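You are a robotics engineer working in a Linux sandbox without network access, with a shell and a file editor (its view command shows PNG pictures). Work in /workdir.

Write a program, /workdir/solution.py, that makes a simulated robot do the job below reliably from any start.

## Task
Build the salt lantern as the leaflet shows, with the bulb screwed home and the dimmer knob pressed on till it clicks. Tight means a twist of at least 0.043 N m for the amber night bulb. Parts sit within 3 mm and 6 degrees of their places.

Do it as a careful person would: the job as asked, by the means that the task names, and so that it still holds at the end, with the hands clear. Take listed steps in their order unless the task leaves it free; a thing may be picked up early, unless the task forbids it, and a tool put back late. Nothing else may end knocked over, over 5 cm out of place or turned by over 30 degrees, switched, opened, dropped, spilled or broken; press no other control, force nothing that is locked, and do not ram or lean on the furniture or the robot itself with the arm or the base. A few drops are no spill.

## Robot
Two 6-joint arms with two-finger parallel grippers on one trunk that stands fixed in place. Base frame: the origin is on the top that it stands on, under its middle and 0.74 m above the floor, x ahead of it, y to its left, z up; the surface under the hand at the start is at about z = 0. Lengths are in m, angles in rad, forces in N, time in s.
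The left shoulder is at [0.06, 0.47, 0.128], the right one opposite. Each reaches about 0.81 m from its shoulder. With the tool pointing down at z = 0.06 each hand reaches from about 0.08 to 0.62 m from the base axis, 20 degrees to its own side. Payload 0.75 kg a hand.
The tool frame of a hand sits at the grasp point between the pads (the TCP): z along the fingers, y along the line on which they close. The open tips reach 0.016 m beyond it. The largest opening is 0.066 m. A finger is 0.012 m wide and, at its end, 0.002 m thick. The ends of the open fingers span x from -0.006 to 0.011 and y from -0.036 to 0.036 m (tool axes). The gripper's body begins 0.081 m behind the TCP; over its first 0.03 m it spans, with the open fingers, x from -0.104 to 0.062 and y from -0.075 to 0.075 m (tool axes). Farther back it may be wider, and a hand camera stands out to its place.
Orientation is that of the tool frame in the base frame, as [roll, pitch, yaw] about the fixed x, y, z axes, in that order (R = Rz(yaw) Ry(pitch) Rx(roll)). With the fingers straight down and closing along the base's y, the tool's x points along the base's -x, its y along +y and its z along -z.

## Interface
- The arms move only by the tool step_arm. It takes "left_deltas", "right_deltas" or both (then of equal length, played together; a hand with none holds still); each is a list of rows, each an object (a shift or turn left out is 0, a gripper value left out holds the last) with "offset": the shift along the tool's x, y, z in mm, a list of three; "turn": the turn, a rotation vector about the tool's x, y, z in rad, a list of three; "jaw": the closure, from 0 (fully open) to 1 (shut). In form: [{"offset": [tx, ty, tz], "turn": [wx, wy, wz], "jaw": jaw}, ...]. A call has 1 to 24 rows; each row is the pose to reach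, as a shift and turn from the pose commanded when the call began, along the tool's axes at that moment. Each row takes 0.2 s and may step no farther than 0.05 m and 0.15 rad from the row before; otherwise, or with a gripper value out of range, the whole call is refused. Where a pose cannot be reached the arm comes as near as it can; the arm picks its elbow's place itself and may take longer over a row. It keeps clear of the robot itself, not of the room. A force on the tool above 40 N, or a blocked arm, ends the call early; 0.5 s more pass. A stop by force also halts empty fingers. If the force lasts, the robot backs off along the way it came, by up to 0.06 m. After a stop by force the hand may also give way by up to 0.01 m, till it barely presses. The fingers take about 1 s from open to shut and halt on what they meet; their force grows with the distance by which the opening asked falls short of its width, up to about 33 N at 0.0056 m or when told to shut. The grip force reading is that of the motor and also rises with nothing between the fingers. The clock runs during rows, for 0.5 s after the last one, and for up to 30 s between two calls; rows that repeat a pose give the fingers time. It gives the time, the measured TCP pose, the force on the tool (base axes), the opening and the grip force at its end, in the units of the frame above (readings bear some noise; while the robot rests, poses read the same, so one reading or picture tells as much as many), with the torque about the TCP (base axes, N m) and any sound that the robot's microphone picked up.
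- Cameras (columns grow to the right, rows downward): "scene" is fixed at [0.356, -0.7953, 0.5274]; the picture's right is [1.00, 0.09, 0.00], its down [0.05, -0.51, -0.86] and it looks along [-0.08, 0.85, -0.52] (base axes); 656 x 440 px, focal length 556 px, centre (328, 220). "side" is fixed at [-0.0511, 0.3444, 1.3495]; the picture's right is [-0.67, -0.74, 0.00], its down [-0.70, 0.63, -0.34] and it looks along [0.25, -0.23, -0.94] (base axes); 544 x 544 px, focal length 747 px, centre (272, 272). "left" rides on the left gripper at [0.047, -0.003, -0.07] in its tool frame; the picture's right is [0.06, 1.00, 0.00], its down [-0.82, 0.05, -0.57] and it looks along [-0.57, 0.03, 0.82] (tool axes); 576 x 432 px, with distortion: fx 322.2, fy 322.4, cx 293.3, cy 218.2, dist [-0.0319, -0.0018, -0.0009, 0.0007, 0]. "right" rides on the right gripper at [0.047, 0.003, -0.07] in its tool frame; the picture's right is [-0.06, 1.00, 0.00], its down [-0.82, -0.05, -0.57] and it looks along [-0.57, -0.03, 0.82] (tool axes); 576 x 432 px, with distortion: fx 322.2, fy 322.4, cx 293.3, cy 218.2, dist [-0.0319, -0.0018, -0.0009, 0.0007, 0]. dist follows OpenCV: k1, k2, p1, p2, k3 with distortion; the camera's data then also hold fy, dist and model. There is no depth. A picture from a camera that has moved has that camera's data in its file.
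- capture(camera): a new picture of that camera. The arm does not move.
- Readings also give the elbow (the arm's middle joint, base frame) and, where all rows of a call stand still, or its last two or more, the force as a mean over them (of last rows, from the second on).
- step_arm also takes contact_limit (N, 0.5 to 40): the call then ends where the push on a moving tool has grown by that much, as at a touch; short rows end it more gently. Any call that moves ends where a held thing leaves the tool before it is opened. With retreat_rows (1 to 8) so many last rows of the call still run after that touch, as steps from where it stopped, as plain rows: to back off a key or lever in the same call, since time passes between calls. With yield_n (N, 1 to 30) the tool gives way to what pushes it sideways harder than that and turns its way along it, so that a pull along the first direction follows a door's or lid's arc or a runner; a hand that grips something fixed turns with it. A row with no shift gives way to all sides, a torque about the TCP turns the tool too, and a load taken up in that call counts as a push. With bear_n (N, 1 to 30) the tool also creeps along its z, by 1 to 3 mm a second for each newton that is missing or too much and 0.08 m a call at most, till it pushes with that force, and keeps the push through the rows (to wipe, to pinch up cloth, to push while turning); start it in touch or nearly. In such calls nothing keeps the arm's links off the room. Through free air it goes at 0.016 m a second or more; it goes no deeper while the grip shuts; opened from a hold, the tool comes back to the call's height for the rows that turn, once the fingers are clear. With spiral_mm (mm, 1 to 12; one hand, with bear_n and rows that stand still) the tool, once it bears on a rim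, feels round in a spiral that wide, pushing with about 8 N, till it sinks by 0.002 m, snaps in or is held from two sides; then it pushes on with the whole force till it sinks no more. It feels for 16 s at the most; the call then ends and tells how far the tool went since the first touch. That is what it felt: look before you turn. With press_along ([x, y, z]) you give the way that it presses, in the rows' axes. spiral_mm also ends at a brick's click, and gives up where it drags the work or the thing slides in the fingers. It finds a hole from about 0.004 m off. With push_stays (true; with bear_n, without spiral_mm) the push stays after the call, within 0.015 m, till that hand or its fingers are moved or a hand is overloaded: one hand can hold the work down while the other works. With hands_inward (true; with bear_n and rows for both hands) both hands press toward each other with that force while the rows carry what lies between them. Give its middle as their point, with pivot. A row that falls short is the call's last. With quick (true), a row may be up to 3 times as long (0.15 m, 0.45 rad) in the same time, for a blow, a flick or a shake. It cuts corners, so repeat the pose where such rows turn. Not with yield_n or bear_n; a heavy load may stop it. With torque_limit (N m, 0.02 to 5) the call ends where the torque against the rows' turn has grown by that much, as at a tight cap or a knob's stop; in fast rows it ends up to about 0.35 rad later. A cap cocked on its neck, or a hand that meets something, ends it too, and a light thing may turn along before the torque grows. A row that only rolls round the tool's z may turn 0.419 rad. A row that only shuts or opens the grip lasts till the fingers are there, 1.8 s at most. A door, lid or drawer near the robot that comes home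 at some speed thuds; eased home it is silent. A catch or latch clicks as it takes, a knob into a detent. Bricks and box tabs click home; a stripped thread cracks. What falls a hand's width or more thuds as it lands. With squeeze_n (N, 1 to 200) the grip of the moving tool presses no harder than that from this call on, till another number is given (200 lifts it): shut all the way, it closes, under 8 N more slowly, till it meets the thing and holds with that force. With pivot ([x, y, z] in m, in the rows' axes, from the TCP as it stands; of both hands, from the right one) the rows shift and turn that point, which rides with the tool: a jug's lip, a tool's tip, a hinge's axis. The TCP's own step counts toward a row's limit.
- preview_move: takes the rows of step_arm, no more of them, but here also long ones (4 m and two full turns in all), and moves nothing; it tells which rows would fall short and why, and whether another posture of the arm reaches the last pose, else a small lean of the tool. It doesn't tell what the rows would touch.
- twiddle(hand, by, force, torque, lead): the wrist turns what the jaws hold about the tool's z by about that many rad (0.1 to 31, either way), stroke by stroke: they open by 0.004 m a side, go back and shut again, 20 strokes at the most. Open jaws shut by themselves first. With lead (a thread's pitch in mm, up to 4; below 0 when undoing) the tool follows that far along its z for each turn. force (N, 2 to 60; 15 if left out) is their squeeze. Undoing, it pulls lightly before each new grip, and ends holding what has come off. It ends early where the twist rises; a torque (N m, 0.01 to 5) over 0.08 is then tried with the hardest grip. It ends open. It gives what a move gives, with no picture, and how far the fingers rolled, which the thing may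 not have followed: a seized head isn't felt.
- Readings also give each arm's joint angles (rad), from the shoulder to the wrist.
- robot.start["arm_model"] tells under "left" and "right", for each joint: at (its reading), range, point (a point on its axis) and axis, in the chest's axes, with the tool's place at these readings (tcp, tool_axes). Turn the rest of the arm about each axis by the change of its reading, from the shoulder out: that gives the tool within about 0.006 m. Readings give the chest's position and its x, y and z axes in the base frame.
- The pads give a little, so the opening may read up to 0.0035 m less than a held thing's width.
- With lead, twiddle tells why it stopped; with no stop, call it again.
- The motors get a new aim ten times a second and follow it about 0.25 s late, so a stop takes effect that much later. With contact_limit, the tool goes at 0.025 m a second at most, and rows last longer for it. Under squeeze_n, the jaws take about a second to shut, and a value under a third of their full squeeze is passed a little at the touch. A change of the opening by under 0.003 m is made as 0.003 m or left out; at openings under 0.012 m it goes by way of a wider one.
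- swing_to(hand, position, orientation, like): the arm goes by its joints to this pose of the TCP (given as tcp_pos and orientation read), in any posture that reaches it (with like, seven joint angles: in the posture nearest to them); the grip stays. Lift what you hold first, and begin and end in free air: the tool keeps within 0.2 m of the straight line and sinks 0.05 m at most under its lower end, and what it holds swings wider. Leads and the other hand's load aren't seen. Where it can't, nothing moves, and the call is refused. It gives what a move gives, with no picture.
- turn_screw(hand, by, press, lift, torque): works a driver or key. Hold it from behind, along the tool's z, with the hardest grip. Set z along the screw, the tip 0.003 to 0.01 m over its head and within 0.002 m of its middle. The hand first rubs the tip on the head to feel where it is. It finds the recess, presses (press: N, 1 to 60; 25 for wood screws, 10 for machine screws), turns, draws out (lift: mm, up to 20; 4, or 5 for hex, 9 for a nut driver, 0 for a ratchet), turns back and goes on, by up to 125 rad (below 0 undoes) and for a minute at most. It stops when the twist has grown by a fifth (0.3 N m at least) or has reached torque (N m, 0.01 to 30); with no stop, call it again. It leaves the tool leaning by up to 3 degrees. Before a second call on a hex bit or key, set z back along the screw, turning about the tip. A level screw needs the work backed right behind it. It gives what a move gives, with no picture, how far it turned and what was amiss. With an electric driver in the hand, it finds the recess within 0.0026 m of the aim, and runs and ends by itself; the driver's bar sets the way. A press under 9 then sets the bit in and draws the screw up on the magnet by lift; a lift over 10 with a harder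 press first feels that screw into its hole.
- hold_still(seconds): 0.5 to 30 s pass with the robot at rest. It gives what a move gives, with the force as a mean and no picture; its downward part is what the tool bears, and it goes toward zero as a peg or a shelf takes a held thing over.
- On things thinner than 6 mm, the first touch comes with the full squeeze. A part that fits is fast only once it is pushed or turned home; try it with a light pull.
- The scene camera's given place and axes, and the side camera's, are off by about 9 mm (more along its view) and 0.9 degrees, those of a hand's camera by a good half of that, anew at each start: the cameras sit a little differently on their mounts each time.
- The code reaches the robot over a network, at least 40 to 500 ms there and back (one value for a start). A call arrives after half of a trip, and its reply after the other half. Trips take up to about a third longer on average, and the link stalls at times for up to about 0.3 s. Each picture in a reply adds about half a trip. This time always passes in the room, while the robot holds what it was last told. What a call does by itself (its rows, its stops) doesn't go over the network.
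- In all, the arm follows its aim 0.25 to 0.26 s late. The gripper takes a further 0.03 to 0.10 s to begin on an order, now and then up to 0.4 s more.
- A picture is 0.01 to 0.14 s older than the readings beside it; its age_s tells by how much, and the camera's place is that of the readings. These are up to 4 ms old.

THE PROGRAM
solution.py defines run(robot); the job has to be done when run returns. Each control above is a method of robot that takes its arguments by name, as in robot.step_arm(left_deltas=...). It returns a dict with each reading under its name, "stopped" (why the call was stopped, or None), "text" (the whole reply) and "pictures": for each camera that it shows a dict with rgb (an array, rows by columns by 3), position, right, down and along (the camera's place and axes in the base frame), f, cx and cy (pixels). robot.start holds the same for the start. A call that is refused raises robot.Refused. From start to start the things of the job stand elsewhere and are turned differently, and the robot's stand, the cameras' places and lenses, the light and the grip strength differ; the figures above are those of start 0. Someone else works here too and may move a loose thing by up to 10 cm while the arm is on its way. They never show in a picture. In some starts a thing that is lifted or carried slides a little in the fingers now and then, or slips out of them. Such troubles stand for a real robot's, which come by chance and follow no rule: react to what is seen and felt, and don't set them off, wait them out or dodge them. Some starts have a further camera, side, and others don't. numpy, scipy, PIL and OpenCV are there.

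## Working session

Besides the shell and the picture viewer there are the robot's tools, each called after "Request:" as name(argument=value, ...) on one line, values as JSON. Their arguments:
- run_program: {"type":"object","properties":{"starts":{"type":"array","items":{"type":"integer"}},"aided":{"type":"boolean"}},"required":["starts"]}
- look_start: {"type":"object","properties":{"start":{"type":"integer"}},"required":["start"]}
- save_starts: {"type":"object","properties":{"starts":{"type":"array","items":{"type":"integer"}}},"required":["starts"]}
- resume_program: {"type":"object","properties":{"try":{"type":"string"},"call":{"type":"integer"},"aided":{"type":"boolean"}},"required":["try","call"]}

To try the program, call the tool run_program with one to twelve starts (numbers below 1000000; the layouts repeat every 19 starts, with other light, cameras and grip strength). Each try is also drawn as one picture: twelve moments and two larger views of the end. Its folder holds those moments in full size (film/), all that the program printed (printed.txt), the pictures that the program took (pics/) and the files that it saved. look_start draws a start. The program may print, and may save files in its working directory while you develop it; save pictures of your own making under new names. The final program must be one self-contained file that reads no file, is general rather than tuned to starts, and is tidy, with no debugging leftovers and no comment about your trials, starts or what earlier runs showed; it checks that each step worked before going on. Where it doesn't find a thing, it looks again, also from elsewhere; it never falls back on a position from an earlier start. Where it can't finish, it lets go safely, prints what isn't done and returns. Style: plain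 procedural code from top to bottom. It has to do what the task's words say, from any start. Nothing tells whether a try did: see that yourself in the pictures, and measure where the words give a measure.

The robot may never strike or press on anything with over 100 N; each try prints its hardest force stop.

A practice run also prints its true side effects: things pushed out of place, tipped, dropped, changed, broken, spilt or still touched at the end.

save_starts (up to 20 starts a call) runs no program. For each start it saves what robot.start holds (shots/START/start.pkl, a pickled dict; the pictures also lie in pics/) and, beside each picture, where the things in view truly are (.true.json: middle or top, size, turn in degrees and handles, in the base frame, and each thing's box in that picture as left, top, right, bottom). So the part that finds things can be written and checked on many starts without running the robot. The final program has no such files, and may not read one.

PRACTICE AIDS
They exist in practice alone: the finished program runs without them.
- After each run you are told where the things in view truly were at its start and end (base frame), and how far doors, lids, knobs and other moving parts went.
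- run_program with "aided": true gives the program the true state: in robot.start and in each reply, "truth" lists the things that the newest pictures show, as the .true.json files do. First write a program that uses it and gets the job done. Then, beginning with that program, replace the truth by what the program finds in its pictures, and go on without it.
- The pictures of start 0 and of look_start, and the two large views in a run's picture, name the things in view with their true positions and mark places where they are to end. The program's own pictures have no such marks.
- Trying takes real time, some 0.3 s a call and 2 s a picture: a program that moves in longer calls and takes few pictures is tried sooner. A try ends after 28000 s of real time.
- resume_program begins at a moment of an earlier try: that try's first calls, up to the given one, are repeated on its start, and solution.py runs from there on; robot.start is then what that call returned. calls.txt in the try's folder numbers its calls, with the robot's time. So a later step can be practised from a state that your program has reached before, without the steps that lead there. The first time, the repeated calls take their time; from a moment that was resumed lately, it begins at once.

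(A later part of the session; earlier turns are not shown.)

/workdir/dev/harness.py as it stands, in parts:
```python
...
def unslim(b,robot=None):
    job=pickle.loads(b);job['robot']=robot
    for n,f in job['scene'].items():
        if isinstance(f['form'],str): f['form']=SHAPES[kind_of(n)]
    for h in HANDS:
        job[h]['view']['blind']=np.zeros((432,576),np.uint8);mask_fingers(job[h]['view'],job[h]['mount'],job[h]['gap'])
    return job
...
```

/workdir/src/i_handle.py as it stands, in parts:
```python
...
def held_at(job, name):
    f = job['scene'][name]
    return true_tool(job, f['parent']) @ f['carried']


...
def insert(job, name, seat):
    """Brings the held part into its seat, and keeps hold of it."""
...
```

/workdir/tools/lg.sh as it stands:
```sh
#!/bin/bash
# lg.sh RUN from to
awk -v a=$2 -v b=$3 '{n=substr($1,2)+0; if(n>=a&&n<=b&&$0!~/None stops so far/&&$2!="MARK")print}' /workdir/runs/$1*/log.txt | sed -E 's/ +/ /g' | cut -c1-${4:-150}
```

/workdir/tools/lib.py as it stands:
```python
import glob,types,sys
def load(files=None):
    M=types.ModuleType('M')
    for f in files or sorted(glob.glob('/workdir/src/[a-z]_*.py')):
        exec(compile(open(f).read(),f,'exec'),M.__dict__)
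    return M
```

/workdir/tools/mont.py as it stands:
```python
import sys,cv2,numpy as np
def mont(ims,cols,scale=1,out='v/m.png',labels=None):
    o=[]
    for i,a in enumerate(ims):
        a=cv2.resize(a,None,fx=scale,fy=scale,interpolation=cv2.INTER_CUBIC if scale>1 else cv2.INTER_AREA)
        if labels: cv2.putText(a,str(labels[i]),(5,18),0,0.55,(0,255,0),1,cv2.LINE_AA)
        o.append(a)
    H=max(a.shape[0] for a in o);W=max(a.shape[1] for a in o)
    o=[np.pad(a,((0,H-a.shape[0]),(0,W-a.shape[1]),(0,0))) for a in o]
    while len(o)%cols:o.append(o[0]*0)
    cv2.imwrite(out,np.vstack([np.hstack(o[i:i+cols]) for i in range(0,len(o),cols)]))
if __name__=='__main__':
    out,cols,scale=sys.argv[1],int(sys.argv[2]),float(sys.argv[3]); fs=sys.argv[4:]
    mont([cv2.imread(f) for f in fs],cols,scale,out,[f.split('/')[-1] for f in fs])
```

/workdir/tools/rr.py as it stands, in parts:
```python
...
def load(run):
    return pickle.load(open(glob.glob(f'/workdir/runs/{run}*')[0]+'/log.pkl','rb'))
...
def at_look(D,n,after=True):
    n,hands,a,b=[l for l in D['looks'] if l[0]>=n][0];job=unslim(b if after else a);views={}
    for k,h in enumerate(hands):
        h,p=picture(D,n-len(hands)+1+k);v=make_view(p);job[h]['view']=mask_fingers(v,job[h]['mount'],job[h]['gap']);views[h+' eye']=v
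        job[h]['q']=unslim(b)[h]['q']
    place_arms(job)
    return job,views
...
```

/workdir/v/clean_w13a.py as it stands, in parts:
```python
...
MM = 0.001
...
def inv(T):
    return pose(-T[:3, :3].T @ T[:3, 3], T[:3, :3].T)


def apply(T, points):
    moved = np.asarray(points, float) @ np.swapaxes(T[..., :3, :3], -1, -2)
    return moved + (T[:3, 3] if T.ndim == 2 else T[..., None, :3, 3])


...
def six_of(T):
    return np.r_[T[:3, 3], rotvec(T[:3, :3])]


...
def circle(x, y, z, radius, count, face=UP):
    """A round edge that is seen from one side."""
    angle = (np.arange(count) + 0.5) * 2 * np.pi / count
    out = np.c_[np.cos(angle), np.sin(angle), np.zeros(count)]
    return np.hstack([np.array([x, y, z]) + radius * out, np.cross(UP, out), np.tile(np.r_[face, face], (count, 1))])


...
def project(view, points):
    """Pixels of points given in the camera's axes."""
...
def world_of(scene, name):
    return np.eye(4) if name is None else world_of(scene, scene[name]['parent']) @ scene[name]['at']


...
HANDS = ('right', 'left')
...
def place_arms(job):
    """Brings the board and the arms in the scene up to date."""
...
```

```bash
cd /workdir && python3 - <<'E'
import sys;sys.path.insert(0,'tools')
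from rr import *
np.set_printoptions(precision=1,suppress=True,linewidth=200)
D=load('045_start228');C={c[0]:c for c in D['calls']}
print([t for t in C[497][3]['truth'] if 'dome' in t['name']])
for l in D['looks']:
    n=l[0]
    if 486<n<530 or 550<n<570 or 615<n<640 or 690<n<700 or 765<n<775 or 830<n<840 or 1045<n:
        job=unslim(l[3]);place_arms(job)
        T={t['name']:t for c in (C[n-1],C[n]) for t in c[3].get('truth',[])}
        d=[t for k,t in T.items() if 'dome' in k];r=[t for k,t in T.items() if 'roof' in k]
        if not d or not r: continue
        g=lambda t:np.array(t.get('middle') or t.get('pos') or t.get('top'))
        est=held_at(job,'dome') if job['scene']['dome']['parent'] in HANDS else world_of(job['scene'],'dome')
        rf=world_of(job['scene'],'roof')
        print(n,[job[h]['located'] for h in l[1]],'true dome-roof',(g(d[0])-g(r[0]))*1e3,'tilt',d[0]['tilt'],'| est',(apply(est,(0,0,0.021))-apply(rf,(0,0,0.006)))*1e3,'roof z %.1f'%(1e3*rf[2,3]),'plinth z %.1f'%(1e3*world_of(job['scene'],'plinth')[2,3]))
E
```

```text
[{'name': 'salt dome', 'centre': [0.351, 0.029, 0.168], 'size': [0.054, 0.054, 0.042], 'yaw': -102.0, 'tilt': 1, 'foot_top_z': [0.146, 0.189]}]Traceback (most recent call last):
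  File "<stdin>", line 16, in <module>
TypeError: unsupported operand type(s) for -: 'NoneType' and 'NoneType'
```

```bash
cd /workdir && cat > tools/t_dz.py <<'E'
import sys;sys.path.insert(0,'/workdir/tools')
from rr import *
np.set_printoptions(precision=1,suppress=True,linewidth=200)
D=load(sys.argv[1]);C={c[0]:c for c in D['calls']}
lims=list(map(int,sys.argv[2:]))
for l in D['looks']:
    n=l[0]
    if any(a<=n<=b for a,b in zip(lims[::2],lims[1::2])):
        job=unslim(l[3]);place_arms(job)
        T={t['name']:t for c in (C[n-1],C[n]) for t in c[3].get('truth',[])}
        d=[t for k,t in T.items() if 'dome' in k];r=[t for k,t in T.items() if 'roof' in k]
        if not d or not r: continue
        g=lambda t:np.array(t['centre'])
        est=held_at(job,'dome') if job['scene']['dome']['parent'] in HANDS else world_of(job['scene'],'dome')
        rf=world_of(job['scene'],'roof')
        print(n,[int(job[h]['located']) for h in l[1]],'true dome-roof',(g(d[0])-g(r[0]))*1e3,'tilt',d[0]['tilt'],'| est',(apply(est,(0,0,0.021))-apply(rf,(0,0,0.006)))*1e3,'roof z %.1f'%(1e3*rf[2,3]),'F',np.array(C[n-2][3].get('right_force',0)))
E
python3 tools/t_dz.py 045_start228 486 530 550 570 615 640 690 700 765 775 830 840 1045 1090
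```

```text
487 [0] true dome-roof [-111. -373.  -87.] tilt 0 | est [-108.3 -373.7  -86.7] roof z 138.6 F [0.6 1.7 9.2]
494 [0, 0] true dome-roof [-1. -1. 33.] tilt 4 | est [-1.  -1.3 32.7] roof z 138.5 F [-2.5 -4.7 -3.3]
497 [0, 0] true dome-roof [ 0.  1. 24.] tilt 1 | est [ 0.2  0.8 23.8] roof z 138.4 F [-2.  -4.8 -0.1]
500 [0, 0] true dome-roof [ 0.  0. 36.] tilt 1 | est [ 0.2  0.3 36.4] roof z 138.5 F [-3.4 -4.5 -4.4]
504 [0, 0] true dome-roof [ 0. -1. 35.] tilt 3 | est [-0.2 -1.  35.5] roof z 138.6 F [-2.3 -3.3 -2. ]
507 [0, 0] true dome-roof [ 0.  1. 24.] tilt 1 | est [ 0.2  0.4 23.9] roof z 138.4 F [-3.2 -5.2  0.1]
510 [0, 0] true dome-roof [-1.  2. 37.] tilt 1 | est [-1.2  1.4 37.3] roof z 138.5 F [-2.1 -5.6 -3.7]
514 [0, 0] true dome-roof [-1. -1. 35.] tilt 3 | est [-1.3 -1.1 34.8] roof z 138.6 F [-1.9 -5.2 -3.8]
517 [0, 0] true dome-roof [ 0.  1. 24.] tilt 1 | est [-0.1  0.6 23.8] roof z 138.5 F [-2.4 -5.8  0.8]
520 [0, 0] true dome-roof [-1.  1. 38.] tilt 1 | est [-0.6  0.6 37.6] roof z 138.5 F [-2.9 -5.  -2.9]
524 [0, 0] true dome-roof [ 2. -1. 35.] tilt 3 | est [ 1.5 -1.5 35.2] roof z 138.5 F [-1.2 -1.9 -1.2]
527 [0, 0] true dome-roof [ 2.  1. 24.] tilt 1 | est [ 1.6  0.5 23.8] roof z 138.5 F [-2.6 -6.1 -0.8]
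530 [0, 0] true dome-roof [ 1.  2. 36.] tilt 1 | est [ 0.7  1.2 36.3] roof z 138.5 F [-2.3 -4.3 -3.4]
550 [0, 0] true dome-roof [-2.  1. 38.] tilt 1 | est [-1.7  0.7 38.1] roof z 138.6 F [-2.  -3.9 -3.2]
559 [1, 0] true dome-roof [-1.  0. 34.] tilt 2 | est [-0.7 -1.1 34. ] roof z 138.7 F [-2.  -0.5 -2.2]
562 [1, 0] true dome-roof [-1.  0. 24.] tilt 1 | est [-0.6  0.1 23.7] roof z 138.5 F [-2.6 -5.3  1.7]
565 [1, 0] true dome-roof [-1.  0. 36.] tilt 1 | est [-0.9 -0.3 36. ] roof z 138.6 F [-2.7 -5.1 -2.3]
569 [1, 0] true dome-roof [ 0. -1. 35.] tilt 2 | est [-0.2 -0.9 34.7] roof z 138.6 F [-2.2 -4.4 -3. ]
615 [1, 0] true dome-roof [-1.  1. 36.] tilt 0 | est [-0.9  1.7 36.4] roof z 138.5 F [-2.1 -5.  -4. ]
623 [1, 1] true dome-roof [-1. -2. 34.] tilt 2 | est [-0.6 -1.9 33.6] roof z 138.5 F [-3.  -4.9 -2.7]
626 [1, 1] true dome-roof [ 0. -1. 24.] tilt 1 | est [ 0.3 -0.2 24. ] roof z 138.4 F [-2.4 -5.2 -0.3]
629 [1, 1] true dome-roof [-1.  1. 37.] tilt 1 | est [-0.8  0.9 37.5] roof z 138.4 F [-3.4 -4.5 -2.6]
633 [1, 1] true dome-roof [ 0. -2. 36.] tilt 4 | est [-0.  -1.4 36.3] roof z 138.4 F [-1.1 -3.  -1.5]
636 [1, 1] true dome-roof [-1.  0. 24.] tilt 2 | est [-0.4  0.1 24.1] roof z 138.4 F [-4.2 -5.2  1.3]
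639 [1, 1] true dome-roof [-1.  0. 38.] tilt 1 | est [-1.1 -0.1 37.8] roof z 138.5 F [-2.8 -4.9 -3.4]
691 [1] true dome-roof [ -89. -282. -117.] tilt 0 | est [ -87.  -282.1 -116.2] roof z 138.5 F [ 0.4  1.  -1.6]
693 [1] true dome-roof [ -89. -282. -117.] tilt 0 | est [ -87.2 -282.2 -116.2] roof z 138.5 F 0
698 [0] true dome-roof [ -88. -283.  -86.] tilt 0 | est [ -86.8 -283.2  -86.1] roof z 138.5 F [0.6 0.7 7.5]
770 [0, 1] true dome-roof [ 0. -1. 34.] tilt 3 | est [-0.9 -0.9 33.6] roof z 138.7 F [-2.7 -4.6 -2.6]
773 [0, 1] true dome-roof [ 1.  1. 24.] tilt 1 | est [ 0.2  0.8 24.2] roof z 138.7 F [-1.4 -1.9  2.5]
836 [1, 1] true dome-roof [-1. -2. 33.] tilt 3 | est [-0.6 -1.8 33.4] roof z 138.6 F [-3.1 -4.9 -3.4]
839 [1, 1] true dome-roof [ 0.  0. 24.] tilt 1 | est [ 0.4  0.4 23.7] roof z 138.6 F [-3.3 -4.8  0.1]
1047 [0, 1] true dome-roof [-1. -2. 35.] tilt 3 | est [-1.5 -1.7 35. ] roof z 138.4 F [-1.9 -3.8 -3.1]
1050 [0, 1] true dome-roof [ 0.  0. 24.] tilt 1 | est [ 0.3 -0.1 23.9] roof z 138.4 F [-2.3 -3.4  0.5]
1053 [0, 1] true dome-roof [-1.  0. 34.] tilt 2 | est [-1.3  0.4 34.6] roof z 138.5 F [-2.5 -4.3 -4.5]
1057 [0, 1] true dome-roof [ 0. -2. 37.] tilt 4 | est [-0.5 -1.5 37. ] roof z 138.4 F [-2.2 -5.3 -3.3]
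1060 [0, 1] true dome-roof [ 0.  0. 24.] tilt 1 | est [-0.4  0.4 24.1] roof z 138.4 F [-2.8 -4.3  0.6]
1063 [0, 1] true dome-roof [-1.  0. 39.] tilt 1 | est [-0.7  0.7 39.5] roof z 138.5 F [-4.  -4.2 -3.5]
1067 [0, 1] true dome-roof [-1. -2. 32.] tilt 6 | est [-1.1 -2.  32.1] roof z 138.4 F [-3.  -4.9 -4.4]
1071 [0, 1] true dome-roof [-1. -3. 34.] tilt 4 | est [-1.  -2.2 34.3] roof z 138.5 F [-2.7 -4.8 -3. ]
1074 [0, 1] true dome-roof [-1. -1. 21.] tilt 1 | est [-1.5 -0.3 21.6] roof z 138.5 F [-2.6 -3.4 -0.8]
1077 [0, 1] true dome-roof [-1.  0. 21.] tilt 1 | est [-1.2 -0.  21.5] roof z 138.5 F [-2.3 -3.7  0.9]
1081 [1, 1] true dome-roof [-1.  0. 19.] tilt 0 | est [-1.1  0.5 18.9] roof z 138.4 F [-2.5 -3.3 -1.1]
```

```bash
cd /workdir && cat > tools/t_tip.py <<'E'
import sys;sys.path.insert(0,'/workdir/tools')
from rr import *
np.set_printoptions(precision=1,suppress=True,linewidth=200)
D=load('045_start228');ims=[];lab=[]
for n in (626,636,773,839,1050,1074):
    job,views=at_look(D,n);v=views['left eye'];cam=world_of(job['scene'],'left eye')
    tool=held_at(job,'dome')@inv(job['scene']['dome']['at']);g=job['right']['gap']/2
    tips=apply(tool,np.array([(x*MM,s*(g+y*MM),0.016) for x in (-2.3,7.4) for s in (-1,1) for y in (0,2.2)]))
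    rf=world_of(job['scene'],'roof')
    print(n,'tips over roof',(apply(inv(rf),tips)[:,2]-0.012)[::2]*1e3)
    im=np.uint8(np.clip(255*(v['image']/255)**0.5,0,255))[...,::-1].copy();px=project(v,apply(inv(cam),tips));c=np.int32(px.mean(0))
    im=cv2.resize(im,None,fx=4,fy=4,interpolation=cv2.INTER_CUBIC)
    for p in px: cv2.circle(im,tuple(np.int32(p*4+1.5)),3,(0,255,0),-1)
    x,y=np.clip(c*4-220,0,None);ims.append(im[y:y+440,x:x+440]);lab.append(n)
mont(ims,3,1,'v/a.png',lab)
import glob,os
for d in sorted(glob.glob('/workdir/runs/04[05]_*')):
    D=load(os.path.basename(d));job=unslim(D['looks'][3][3])
    print(d[-12:],*[six_of(inv(job[h]['given mount'])@job[h]['mount'])*(1e3,1e3,1e3,57.3,57.3,57.3) for h in HANDS],*[job[h]['mount'][:3,3]*1e3 for h in HANDS])
E
python3 tools/t_tip.py; tools/lg.sh 045_start228 0 110 170 | grep -v "look (" | head -50
```

```text
626 tips over roof [ 6.4  7.   9.9 10.6]
636 tips over roof [ 6.3  7.2  9.9 10.8]
773 tips over roof [ 7.5  6.2 11.   9.7]
839 tips over roof [ 6.4  6.2 10.   9.8]
1050 tips over roof [ 7.5  6.3 10.9  9.7]
1074 tips over roof [ 7.6  6.4 10.6  9.4]
040_start212 [-6.  -4.  -0.9  0.5  0.2 -0. ] [-2.  -0.9 10.4 -0.2  0.  -0. ] [ 51.3  -2.  -67.5] [ 42.1  -3.7 -60.5]
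040_start213 [ 4.1  4.2 -5.3  0.1 -1.   0.2] [ 1.5  0.3  4.2  0.1 -0.2 -0.1] [ 47.2   5.6 -75.5] [ 44.6  -2.2 -66.2]
040_start214 [ 0.1  1.  11.8 -0.1 -0.1 -0.1] [-2.4  3.  -0.8 -0.   0.2  0.4] [ 40.7   3.2 -59.9] [ 45.5  -4.5 -71.9]
040_start215 [ 3.5 -1.3 -0.9  0.2 -0.2  0.7] [-5.9  3.4  9.4  0.   0.3 -0.5] [ 48.5   5.3 -69.2] [ 38.5  -9.  -63.9]
040_start216 [ 0.6  6.5  5.3 -0.3 -0.  -0.5] [ 1.3 -3.4  6.5 -0.3  0.4 -0.3] [ 38.1   3.1 -68.7] [ 45.9  -1.1 -62.4]
040_start217 [ 3.5  0.9 10.7 -0.  -0.1  0.2] [ 3.4  3.1 -2.7  0.3  0.2 -0.6] [ 40.5   4.7 -60.4] [ 46.8  -0.1 -73.5]
040_start218 [  0.1  -7.3 -10.8   0.2  -0.2  -0.2] [-4.8 -2.7 -5.8  0.2 -0.4 -0.5] [ 58.3   3.7 -73.6] [ 52.2  -8.1 -72.9]
040_start219 [ 1.2 -0.1 -6.6 -0.2  0.   0.1] [ 0.1 -1.2 -9.5  0.2  0.2 -0.5] [ 50.8   3.6 -74.6] [ 53.4  -3.3 -76.7]
040_start220 [ -0.8   1.2 -16.4  -0.2  -0.7  -0.2] [-5.7  0.2  0.5  0.2  0.   0.2] [ 53.8   1.4 -80.5] [ 46.5  -9.1 -69.4]
040_start221 [ 1.6 -1.5 -4.5 -0.5 -0.1  0.1] [-2.2 -2.4  0.5 -0.3  0.3  0. ] [ 50.    4.6 -71.8] [ 48.4  -4.6 -67.7]
040_start222 [ 4.1  2.1 -9.8 -0.3 -0.  -0.2] [ 3.5  2.8  5.9 -0.2  0.5  0.2] [ 50.7   6.4 -78.2] [ 41.6   0.4 -66.7]
040_start223 [ 6.7  7.4 -2.6 -0.5  0.  -0.1] [-1.2 -2.1 -6.3 -0.3 -0.   0.3] [ 42.9   9.6 -75.3] [ 53.1  -4.3 -73.6]
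045_start228 [ 0.9  2.7 16.4 -0.7  0.5  0.2] [-1.5  1.6 -3.7  0.5 -0.1 -0.7] [ 36.8   3.4 -56.9] [ 48.7  -4.  -73.5]
045_start234 [  1.1   2.7 -14.9  -0.3  -0.3  -0.1] [ 0.5  3.5  4.5 -0.2 -0.3  0. ] [ 53.1   3.5 -80.4] [ 42.2  -2.3 -68. ]
[22] FOUND reflector [ 202.4 -248.2 3.4] 0.80/105
[24] FOUND dome [ 242.4 -341.8 5.9] 1.00/84
[24] FOUND bulb [ 399. -240.5 18.7] 0.89/89
[24] FOUND knob [ 460.3 -317.5 6.1] 0.91/74
[40] PICK knob right tilt 0 z 12
[44] eye knob [-1.1 0.9 0.2 -0.2 0.2 0. ] 0.92/73
[46] eye knob [-0.2 0. -0.1 0. 0.6 0. ] 0.95/74
[49] got [-0.4 0. 2.6] F [ 0. -1.9 8.9] gap 23.4
[51] look off slip [ 1.9 0.1 -0. -0.5 1.3 0.1] 0.94/47
[56] carry off [-0.2 0.4 -0.8 0. 0.2 -0. ] F [-1.4 -2.5 -0.4] gap 23.4
[57] carry off [ 0.3 0.5 -0.7 0.1 -0.1 0.1] F [-2.2 -5.6 -0.5] gap 23.4
[59] look off [-0.3 0.3 0.1 0. -0.6 0.2] slip [ 2. 0.2 -0.2 -0.1 0.8 0. ] 0.90/78
[60] carry off [-0.6 0.2 0.7 -0.1 -0. -0.2] F [-2.2 -5.5 -0.7] gap 23.4
[62] look off [-0.4 0.2 0.4 -0. 0.2 -0. ] slip [ 2. 0.2 -0.2 -0.1 1.1 -0. ] 0.96/79
[62] ENTER knob True 3.57
[63] carry off [-0. -0.1 2.8 -0.2 -0.1 -0.1] F [ 0. -0.2 6.4] gap 23.4
[65] look off [-0. -0.2 2.6 -0.1 -0.1 -0. ] slip [ 2. 0.2 -0.2 -0.2 1.1 0. ] 0.97/78
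[69] BUILT knob 0 [-0.1 -0.3 1.6 -0. 1. -0. ] 0.93/134
[74] eye knob [-0.3 -0.4 -0. 0.1 0.6 0.2] 0.81/47
[79] SAYS step_arm None heard: snap
[79] press F [-1.7 -4.6 17.6] gap 0.0
[80] PICK reflector right tilt 10 z 11
[83] eye reflector [-0.1 0.1 1. 0.3 0.5 -0. ] 0.96/126
[85] eye reflector [ 0.5 -0.1 -0.2 -0.5 0.1 -0. ] 0.92/126
[88] got [0.7 0. 0.1] F [-1.1 -0.8 2.9] gap 49.1
[90] look off slip [-0.2 0. 0. -0.6 -0.5 -0. ] 0.91/106
[93] carry off [ 0.7 -0.2 -0.4 -0.1 -0.3 -0.1] F [-1.6 -2. -1.6] gap 49.1
[94] carry off [-0.3 -0.5 0.2 -0.2 0.3 -0.1] F [-0.6 -1. -0.6] gap 49.1
[96] look off [-1. -0.5 0.6 -0.6 0.7 0. ] slip [-0.2 0. -0.1 -0.1 -0.2 0.1] 0.91/196
[97] carry off [-0.2 0.5 0.5 -0.1 0. 0. ] F [-0.6 -1.1 0.5] gap 49.1
[99] look off [ 0.2 0.5 0.2 -0. -0.1 -0. ] slip [-0.2 0. -0. -0.2 -0.5 0. ] 0.88/178
[99] ENTER reflector True 7.82
[100] carry off [-0.5 -0.4 -0.2 -0.2 -0.4 0.3] F [0. 0.1 0.4] gap 49.1
[101] carry off [-0.8 -0.2 5.8 -0. 0.2 -0.1] F [-1. -1. 8.2] gap 49.1
[103] look off [-0.7 0.1 5.9 -0. 0.2 -0.1] slip [-0.2 0. -0.1 -0.2 -0.4 -0. ] 0.93/174
[107] BUILT reflector 0 [-0.7 -0. 0.5 0.2 -0.1 0. ] 0.93/215
[110] FOUND bulb [ 386.4 -236. 18.8] 0.89/91
[110] PICK bulb right tilt 75 z 26
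```

View /workdir/v/a.png

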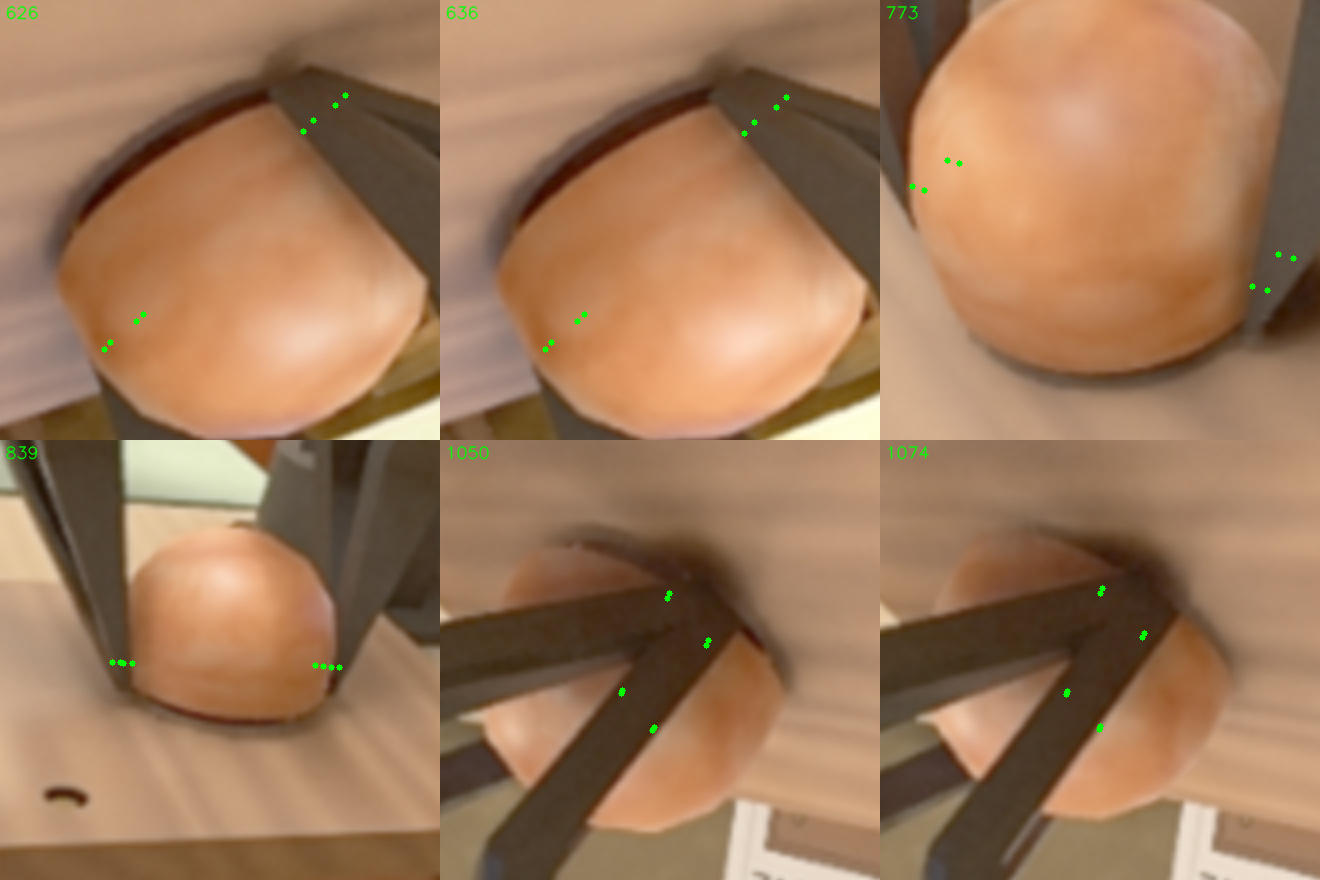

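```bash
cd /workdir; ls; ls src; wc -l src/*; ls runs | tail -8
```

```text
dev
pics
runs
shots
solution.py
src
start0
tools
v
a_math.py
b_edges.py
c_parts.py
d_arm.py
e_move.py
f_see.py
g_find.py
g_hunt.py
h_grip.py
i_handle.py
i_raise.py
j_steps.py
    94 src/a_math.py
   376 src/b_edges.py
   117 src/c_parts.py
   162 src/d_arm.py
   288 src/e_move.py
   398 src/f_see.py
   217 src/g_find.py
   152 src/g_hunt.py
   278 src/h_grip.py
   343 src/i_handle.py
   191 src/i_raise.py
   271 src/j_steps.py
  2887 total
044_start230
044_start231
044_start232
044_start233
044_start234
044_start235
045_start228
045_start234
```

```bash
cd /workdir; cat src/i_handle.py
```

```text
# ---------------------------------------------------------------- taking

SQUEEZE = {'bulb': 15}


def is_aloft(f):
    """Whether a part is being handed over."""
    return f['least'][2] > 2 * MM


def find_close(job, views, name):
    """Finds a part that is a few millimetres from where it was thought to be."""
    f, kind = job['scene'][name], kind_of(name)
    at = world_of(job['scene'], name)
    aloft = is_aloft(f)
    steps = np.r_[0, np.arange(-10.5, 11, 1.5) if aloft else np.arange(-21, 22, 1.5)] * MM
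    yaws = np.r_[0, np.arange(-40, 41, 5)] if kind == 'bulb' else np.r_[0, np.arange(-9, 10, 1.5)] * (kind not in LOOSE)
    x, y, z, yaw = grid_of(steps, steps, steps if aloft else [0.0], [0.0] if aloft or not yaws.any() else yaws * DEG)
    middle = apply(at, SHAPES[kind]['solids'][0, :3])
    poses = likely_poses(job, views, name, pose(middle) @ flat(x, y, z, yaw) @ pose(-middle) @ at, 5)
    doubt = np.maximum(f['doubt'], (f['least'] > 0) * doubt_of(2, 1, 1, 1))
    best = try_poses(job, views, name, [at, *poses], doubt, (6, 3))[0]
    if best['support'] > 0.6 and best['count'] > 25:
        f.update(at=best['at'], guess=best['at'], missing=False, support=best['support'])


def eye_up(job, name, *hands):
    """Looks at a thing, and makes sure that it is where it was or close by."""
    views = look(job, *hands)
    f = job['scene'][name]
    if f['support'] < 0.72 and f['count'] > (60 if name == 'plinth' else 11):
        find_close(job, views, name)
        demand(not f['missing'], f'the {kind_of(name)} is not where it was')
    return views


def draw_back(job, hand, gap, distance, upward=0.0):
    """Opens the fingers and draws the hand back along them."""
    set_jaw(job, hand, min(WIDEST, gap))
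    tool = true_tool(job, hand)
    slide(job, hand, pose(distance * unit(upward * UP - tool[:3, 2])) @ tool, 0.006)


def pick_up(job, name, hand, hold):
    """Takes a part with this grip (in its own axes)."""
    scene, kind = job['scene'], kind_of(name)
    back = depth_of(kind, hold) + 0.012
    job['failed grips'].append(world_of(scene, name) @ hold)
    set_jaw(job, hand, OPENING[kind])
    far, near = (joints_to(job, hand, world_of(scene, name) @ hold @ shift(z=-back - more)) for more in (0.018, 0.004))
    demand(travel(job, hand, far if np.isfinite(strain_of(far)) else near), f'there is no way to the {kind}')
    views = eye_up(job, name, hand)
    if kind in ('bulb', 'dome') and not is_aloft(scene[name]):
        check_turn(job, views, name)
    for _ in range(2):
        slide(job, hand, world_of(scene, name) @ hold @ shift(z=-back), 0.004)
        eye_up(job, name, hand)
        target = world_of(scene, name) @ hold
        aside = np.linalg.norm(apply(inv(target), true_tool(job, hand)[:3, 3])[:2])
        if aside < 0.004:
            break
    demand(aside < 0.01, f'the hand does not get in line with the {kind}')
    scene[name]['missing'] = scene[name]['count'] > 30 and scene[name]['support'] < 0.68
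    demand(not scene[name]['missing'], f'what lies there does not look like the {kind}')
    arrived = glide(job, hand, joints_to(job, hand, np.array([target @ shift(z=-d) for d in (back - 0.008, back / 2, 0)])),
                    0.004, free=False)
    off = apply(inv(true_tool(job, hand)) @ target, PAD) - PAD
    if arrived and np.linalg.norm(off) < 0.007:
        set_jaw(job, hand, 0.0, squeeze_n=SQUEEZE.get(kind, 200))
        send(job, hand, [job[hand]['aim']] * 3)
        if abs(job[hand]['gap'] + 0.0015 - WIDTH[kind]) < 0.004:
            put(job, name, pose(off * (1, 0, 1)) @ inv(hold), 0.0, hand)
            scene[name]['width'], job['failed grips'] = job[hand]['gap'], []
            return
    draw_back(job, hand, OPENING[kind], back)
    raise Setback(f'the fingers did not get hold of the {kind}')


def lift(job, hand, rise, stride=0.006):
    return slide(job, hand, shift(z=rise) @ true_tool(job, hand), stride)


def held_at(job, name):
    f = job['scene'][name]
    return true_tool(job, f['parent']) @ f['carried']


def hand_over(job, name, seats, rise):
    """Passes a held part to the other hand, for a grip that suits one of the seats."""
    scene, kind = job['scene'], kind_of(name)
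    held = scene[name]
    giver, taker = held['parent'], OTHER[held['parent']]
    _, _, tool, hold = plan_passing(job, name, [(0.0, giver, inv(held['at']))], seats, rise)
    demand(tool is not None and park(job, taker) and travel(job, giver, joints_to(job, giver, tool)),
           f'the {kind} cannot be handed over')
    views = look(job, giver)
    if kind == 'bulb':
        check_turn(job, views, name)
    put(job, name, inv(scene['board']['at']) @ held_at(job, name), doubt_of(2.5, 2.5, 1.5, 0 if kind in LOOSE else 1.5))
    try:
        pick_up(job, name, taker, hold)
    except Setback:
        scene[name] = held
        raise
    draw_back(job, giver, OPENING[kind], depth_of(kind, inv(held['at'])) + 0.035)
    look(job, taker)
    park(job, giver)


# ---------------------------------------------------------------- placing
# For each kind: the depths under the rim that its foot is brought to on its way in, and the depth that proves it in.

ENTRY = {'knob': ((-2, 1, 4), 1.8), 'reflector': ((-2, 3, 8), 4), 'bulb': ((-2, 2, 6), 2.5), 'post': ((-1, 6, 10), 6.5),
         'tile': ((-2, 3, 8), 4), 'roof': ((-2, 3, 8), 4), 'dome': ((-2, 3, 7), 4)}
ASIDES = MM * np.array([(0, 0), (0, 0), (1, 0), (-1, 0), (0, 1), (0, -1)])


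def joints_for(job, name, poses):
    """The readings at which the held part has these poses, in the plinth's axes."""
    f = job['scene'][name]
    return joints_to(job, f['parent'], world_of(job['scene'], 'plinth') @ np.array(poses) @ inv(f['carried']))


def carry(job, name, poses, stride=0.0015, **options):
    return glide(job, job['scene'][name]['parent'], joints_for(job, name, poses), stride, **options)


def off_seat(job, name, seat):
    """Where the held part is, in its seat's axes."""
    return six_of(inv(world_of(job['scene'], 'plinth') @ seat) @ held_at(job, name))


def rim_of(kind):
    """Points, in a part's axes, around where it first meets what takes it."""
    half = MM * np.array({'tile': (8, 46), 'roof': (74, 74), 'reflector': (27, 27), 'dome': (27, 27)}.get(kind, (15, 15)))
    return np.array([(a * half[0], b * half[1], z) for a, b in CORNERS for z in (0.0, 0.008)])


def way_in(kind, toward, depths):
    """A part's poses, in its seat's axes, with its lowest point at these depths (mm) under the rim that takes it.
    It leans toward the shoulder and rights itself as it sinks, which keeps every joint moving one way. A post goes in
    corner first and is drawn into that corner of its hole."""
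    depths, entry = np.array(depths, float), seats_of(kind)[1]
    if kind == 'post':
        corner = np.sign(toward) * (1, 1, 0)
        lean = np.interp(depths, (-24, -1, 6, 11, 14), (20, 14, 9.5, 3, 0)) * DEG
        inside = np.interp(depths, (-1, 6, 10, 14), (4, -3, -2, 0.6)) * MM
        return np.array([pose((0.0136 - u) * corner + (entry - d * MM) * UP, rot(a * unit(np.cross(UP, corner))))
                         @ pose(-0.013 * corner) for d, a, u in zip(depths, lean, inside)])
    axis = spun(30 * DEG, 2) @ unit(np.cross(UP, toward))
    return np.array([pose((entry - d * MM) * UP, rot((ENTRY[kind][0][-1] - d) * 0.2 * DEG * axis)) for d in depths])


def depth_in(job, name, seat):
    """How far the held part is under the rim: a post with its lowest corner, a tile and the roof with their highest."""
    kind = kind_of(name)
    half = {'post': (0.013, 0.013), 'tile': (0, 0.043), 'roof': (POST_REACH, POST_REACH)}.get(kind, (0, 0))
    heights = apply(nudge(off_seat(job, name, seat)), np.c_[np.array(CORNERS) * half, np.zeros(4)])[:, 2]
    return seats_of(kind)[1] - (heights.min() if kind == 'post' else heights.max())


def choose_lean(job, name, seat):
    """The way, in the seat's axes, that the part is best leant on its way in."""
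    hand, kind = job['scene'][name]['parent'], kind_of(name)
    toward = unit(apply(inv(world_of(job['scene'], 'plinth') @ seat), SHOULDER[hand]) * (1, 1, 0))
    solids, balls = fixed_obstacles(job, hand, name), hand_balls(job[hand]['gap'])
    options = []
    for angle in (0, 45, -45, 90, -90, 135, -135, 180):
        q = joints_for(job, name, seat @ way_in(kind, spun(angle * DEG, 2) @ toward, (-20, -8, 3, ENTRY[kind][0][-1])))
        room = clearances(job, hand, q, solids, balls).min()
        options.append((min(strain_of(q).max(), 50) + abs(angle) / 60 + 4 * max(0, 1 - room / 0.009) ** 2, angle))
    return spun(min(options)[1] * DEG, 2) @ toward


def watch(job, name, seat, toward):
    """Brings the free hand's camera to see the seat's rim from across the working hand's line of sight, and from
    outside that hand's way in and out."""
    scene, kind = job['scene'], kind_of(name)
    hand, entry = scene[name]['parent'], seats_of(kind)[1]
    spots = apply(world_of(scene, 'plinth') @ seat @ shift(z=entry + MM), rim_of(kind))
    way = joints_for(job, name, [*seat @ way_in(kind, toward, (-1, 8)), seat @ shift(z=entry / 3), seat])
    home = true_tool(job, hand, way[-1])
    way = [*way, joints_to(job, hand, pose(0.06 * unit(UP - home[:3, 2])) @ home)]
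    sight = spots.mean(0) - world_of(scene, hand + ' eye')[:3, 3]
    angles = np.array((30, 45, 60, 120, 135, 150) if kind == 'tile' else (30, 50, 70, 90, 110, 130, 150))
    avoid = job['watched from'].setdefault(name, [])
    go_to_look(job, OTHER[hand], spots, (0.20, 0.24, 0.29, 0.34), np.array([30, 38, 22, 48]) * DEG,
               np.arctan2(sight[1], sight[0]) + np.r_[angles, -angles] * DEG, avoid, way)
    avoid.append(world_of(scene, OTHER[hand] + ' eye')[:3, 3])


def on_posts(job, kind, seat):
    """A tile's or the roof's seat, moved to where the tops of its posts really are."""
    if kind not in ('tile', 'roof'):
        return seat
    posts = [(seats_of('post', k)[0][0], job['scene'][job['built']['post', k]]['at']) for k in range(4)]
    tops = np.array([[apply(at, POST_HIGH * UP)[:2] @ (1, 1j) for at in pair] for pair in posts])
    meant, real = tops[np.abs(tops[:, 0] - seat[:2, 3] @ (1, 1j)) < 0.08].T
    yaw = np.angle(((real - real.mean()) * (meant - meant.mean()).conj()).sum())
    return flat(real.mean().real, real.mean().imag, 0.0, yaw) @ shift(-meant.mean().real, -meant.mean().imag) @ seat


def enter(job, name, seat, toward, aside):
    """Tries once to bring the held part's foot into its seat; tells whether it went in."""
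    f, kind = job['scene'][name], kind_of(name)
    hand, (depths, enough) = f['parent'], ENTRY[kind]
    for _ in range(3):
        hover = on_posts(job, kind, seat) @ shift(*aside) @ way_in(kind, toward, (-20, -8))
        carry(job, name, hover[:1], 0.006)
        carry(job, name, hover[1:])
        views = eye_up(job, 'plinth', hand, OTHER[hand])
        if kind == 'dome':
            check_turn(job, views, name)
        demand(not f['missing'], f'the {kind} is not seen in the hand')
        goal = on_posts(job, kind, seat) @ shift(*aside)
        off = off_seat(job, name, goal @ way_in(kind, toward, [-8])[0])
        is_over = np.linalg.norm(off[:2]) < (0.004 if kind == 'post' else 0.002)
        if is_over and abs(off[2]) < 0.005 and np.linalg.norm(off[3:]) < 2.5 * DEG:
            break
    demand(np.linalg.norm(off[:3]) < 0.008, f'the {kind} cannot be brought over its place')
    carry(job, name, goal @ way_in(kind, toward, depths), free=False, rest=2)
    look(job, hand, OTHER[hand])
    return not f['missing'] and depth_in(job, name, seat) > enough * MM


def lower(job, name, seat):
    """Lowers the entered part, upright, on to its seat; tells whether it got there."""
    start = off_seat(job, name, seat)[2]
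    if start > 0.016:
        heights = np.linspace(start, 0.008, int(start / 0.02) + 2)[1:]
        if not carry(job, name, [seat @ shift(z=z) for z in heights], 0.003, free=False, contact_limit=16):
            return False
    return carry(job, name, [seat @ shift(z=-0.001)], 0.002, free=False, rest=2)


def draw_out(job, name, seat):
    """Lifts the held part clear of the rim; from deep down it first goes up the seat's own line, so as not to bind."""
    hand, entry = job['scene'][name]['parent'], seats_of(kind_of(name))[1]
    height = off_seat(job, name, seat)[2]
    if height < entry - 0.02:
        carry(job, name, [seat @ shift(z=z) for z in np.linspace(height, entry - 0.01, 5)], 0.003, free=False)
    lift(job, hand, max(0, entry - off_seat(job, name, seat)[2]) + 0.012, 0.003)
    if job[hand]['lost']:
        lift(job, hand, 0.02)
        renew_aim(job, hand)


def missed_parts(job):
    """The built-in posts, tiles and roof that the last picture of their place did not show."""
    return [name for name in job['built'].values() if kind_of(name) in BOXES and job['scene'][name]['missing']]


def insert(job, name, seat):
    """Brings the held part into its seat, and keeps hold of it."""
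    scene, kind = job['scene'], kind_of(name)
    hand, entry = scene[name]['parent'], seats_of(kind)[1]
    toward = choose_lean(job, name, seat)
    park(job, OTHER[hand])
    demand(travel(job, hand, joints_for(job, name, seat @ way_in(kind, toward, [-22]))[0]),
           f'there is no way to carry the {kind}')
    watch(job, name, seat, toward)
    for aside in ASIDES:
        if enter(job, name, seat, toward, aside):
            if kind == 'bulb':
                carry(job, name, [seat @ shift(z=entry - 0.008)], free=False)
                return
            if lower(job, name, on_posts(job, kind, seat)) or (kind == 'knob' and job['clicked']):
                look(job, hand, OTHER[hand])
                if off_seat(job, name, seat)[2] < (0.015 if kind == 'tile' else 0.005):
                    return
        draw_out(job, name, on_posts(job, kind, seat))
        views = look(job, hand, OTHER[hand])
        demand(not missed_parts(job), 'a part that was built in is not seen in its place')
        if kind == 'tile':
            check_turn(job, views, name)
        demand(plan_seat(job, name, world_of(scene, 'plinth') @ seat[None], entry + 0.012)[1] is not None,
               f'the {kind} has swung in the fingers')
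    raise Setback(f'the {kind} does not go in')


def let_go(job, name, at, parent='plinth'):
    """Leaves the held part at this pose."""
    f, kind = job['scene'][name], kind_of(name)
    put(job, name, at, doubt_of(1, 2, 1, 0 if kind in LOOSE else 1), parent, doubt_of(0.4, 0.4, 0.3, 0.3))
    draw_back(job, f['parent'], WIDTH[kind] + 0.014, depth_of(kind, inv(f['at'])) + 0.015, 1.0)


def unbuild(job, name):
    """Takes a part for loose again, where it is."""
    scene = job['scene']
    job['built'] = {seat: other for seat, other in job['built'].items() if other != name}
    job['clicked'] &= name != 'knob'
    missing = scene[name]['missing']
    put(job, name, inv(scene['board']['at']) @ world_of(scene, name), doubt_of(2, 2, 2, 0 if name in LOOSE else 2),
        least=doubt_of(2, 1, 2, 0 if name in LOOSE else 2))
    scene[name]['missing'] = missing


def free_places(job, hand, reach):
    """Level places on the mat and the table with this much room round them."""
    solids = obstacles(job, hand)
    solids = solids[solids[:, 2] + solids[:, 14] > 0.01]
    points = np.column_stack(grid_of(np.arange(-0.26, 0.12, 0.025), np.arange(-0.38, 0.39, 0.025), [0.0]))
    places = []
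    for point in on_board(job, *points):
        level, inside = level_at(job, point)
        if reach < abs(inside) < 0.5 and depth_to(solids, point[None] + 0.015 * UP)[0] > reach + 0.05:
            places.append(point + level * UP)
    return np.reshape(places, (-1, 3))


def plan_rest(job, name, attitudes):
    """The pose in which the held part is best put down on a free place, in one of these attitudes; or None."""
    f, kind = job['scene'][name], kind_of(name)
    hand = f['parent']
    places = free_places(job, hand, {'post': 0.03, 'tile': 0.05, 'roof': 0.09}.get(kind, 0.025))
    rests = np.array([spin @ rest @ roll for rest in attitudes for spin in ROUND[::2]
                      for roll in (spins_of(kind)[::3] if abs(rest[2, 2]) < 0.5 else ROUND[:1])])
    poses = (pose(places)[:, None] @ rests).reshape(-1, 4, 4)
    tools = shift(z=0.003) @ poses @ inv(f['at'])
    costs = (reach_cost(job, hand, tools, 0.03) + 6 * np.abs(poses[:, 2, 2] - attitudes[0][2, 2])
             + 20 * np.linalg.norm(poses[:, :2, 3] - (0.27, 0.25 * np.sign(SHOULDER[hand][1])), axis=1)
             + 3 * (1 + tools[:, 2, 2]))
    costs[np.argsort(costs)[600:]] = np.inf
    _, i = cheapest_clear(job, hand, tools, costs, 0.03, fixed_obstacles(job, hand, name), hand_balls(OPENING[kind]))
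    return None if i is None else poses[i]


def set_aside(job, name):
    """Puts the held part down: if possible the right way up, at worst as it hangs in the fingers."""
    scene, kind = job['scene'], kind_of(name)
    hand, at = scene[name]['parent'], scene[name]['at']
    rest = plan_rest(job, name, RESTS[kind])
    if rest is None:
        rest = plan_rest(job, name, [unsunk(kind, pose(-UP, DOWN) @ at)])
    demand(rest is not None and park(job, OTHER[hand])
           and travel(job, hand, joints_to(job, hand, shift(z=0.033) @ rest @ inv(at))),
           f'there is no place to put the {kind} down')
    look(job, hand)
    down = inv(world_of(scene, 'plinth')) @ np.array([shift(z=z) @ rest for z in (0.008, -0.001)])
    carry(job, name, down, 0.003, free=False, rest=2)
    let_go(job, name, inv(scene['board']['at']) @ rest, 'board')
    unbuild(job, name)
```

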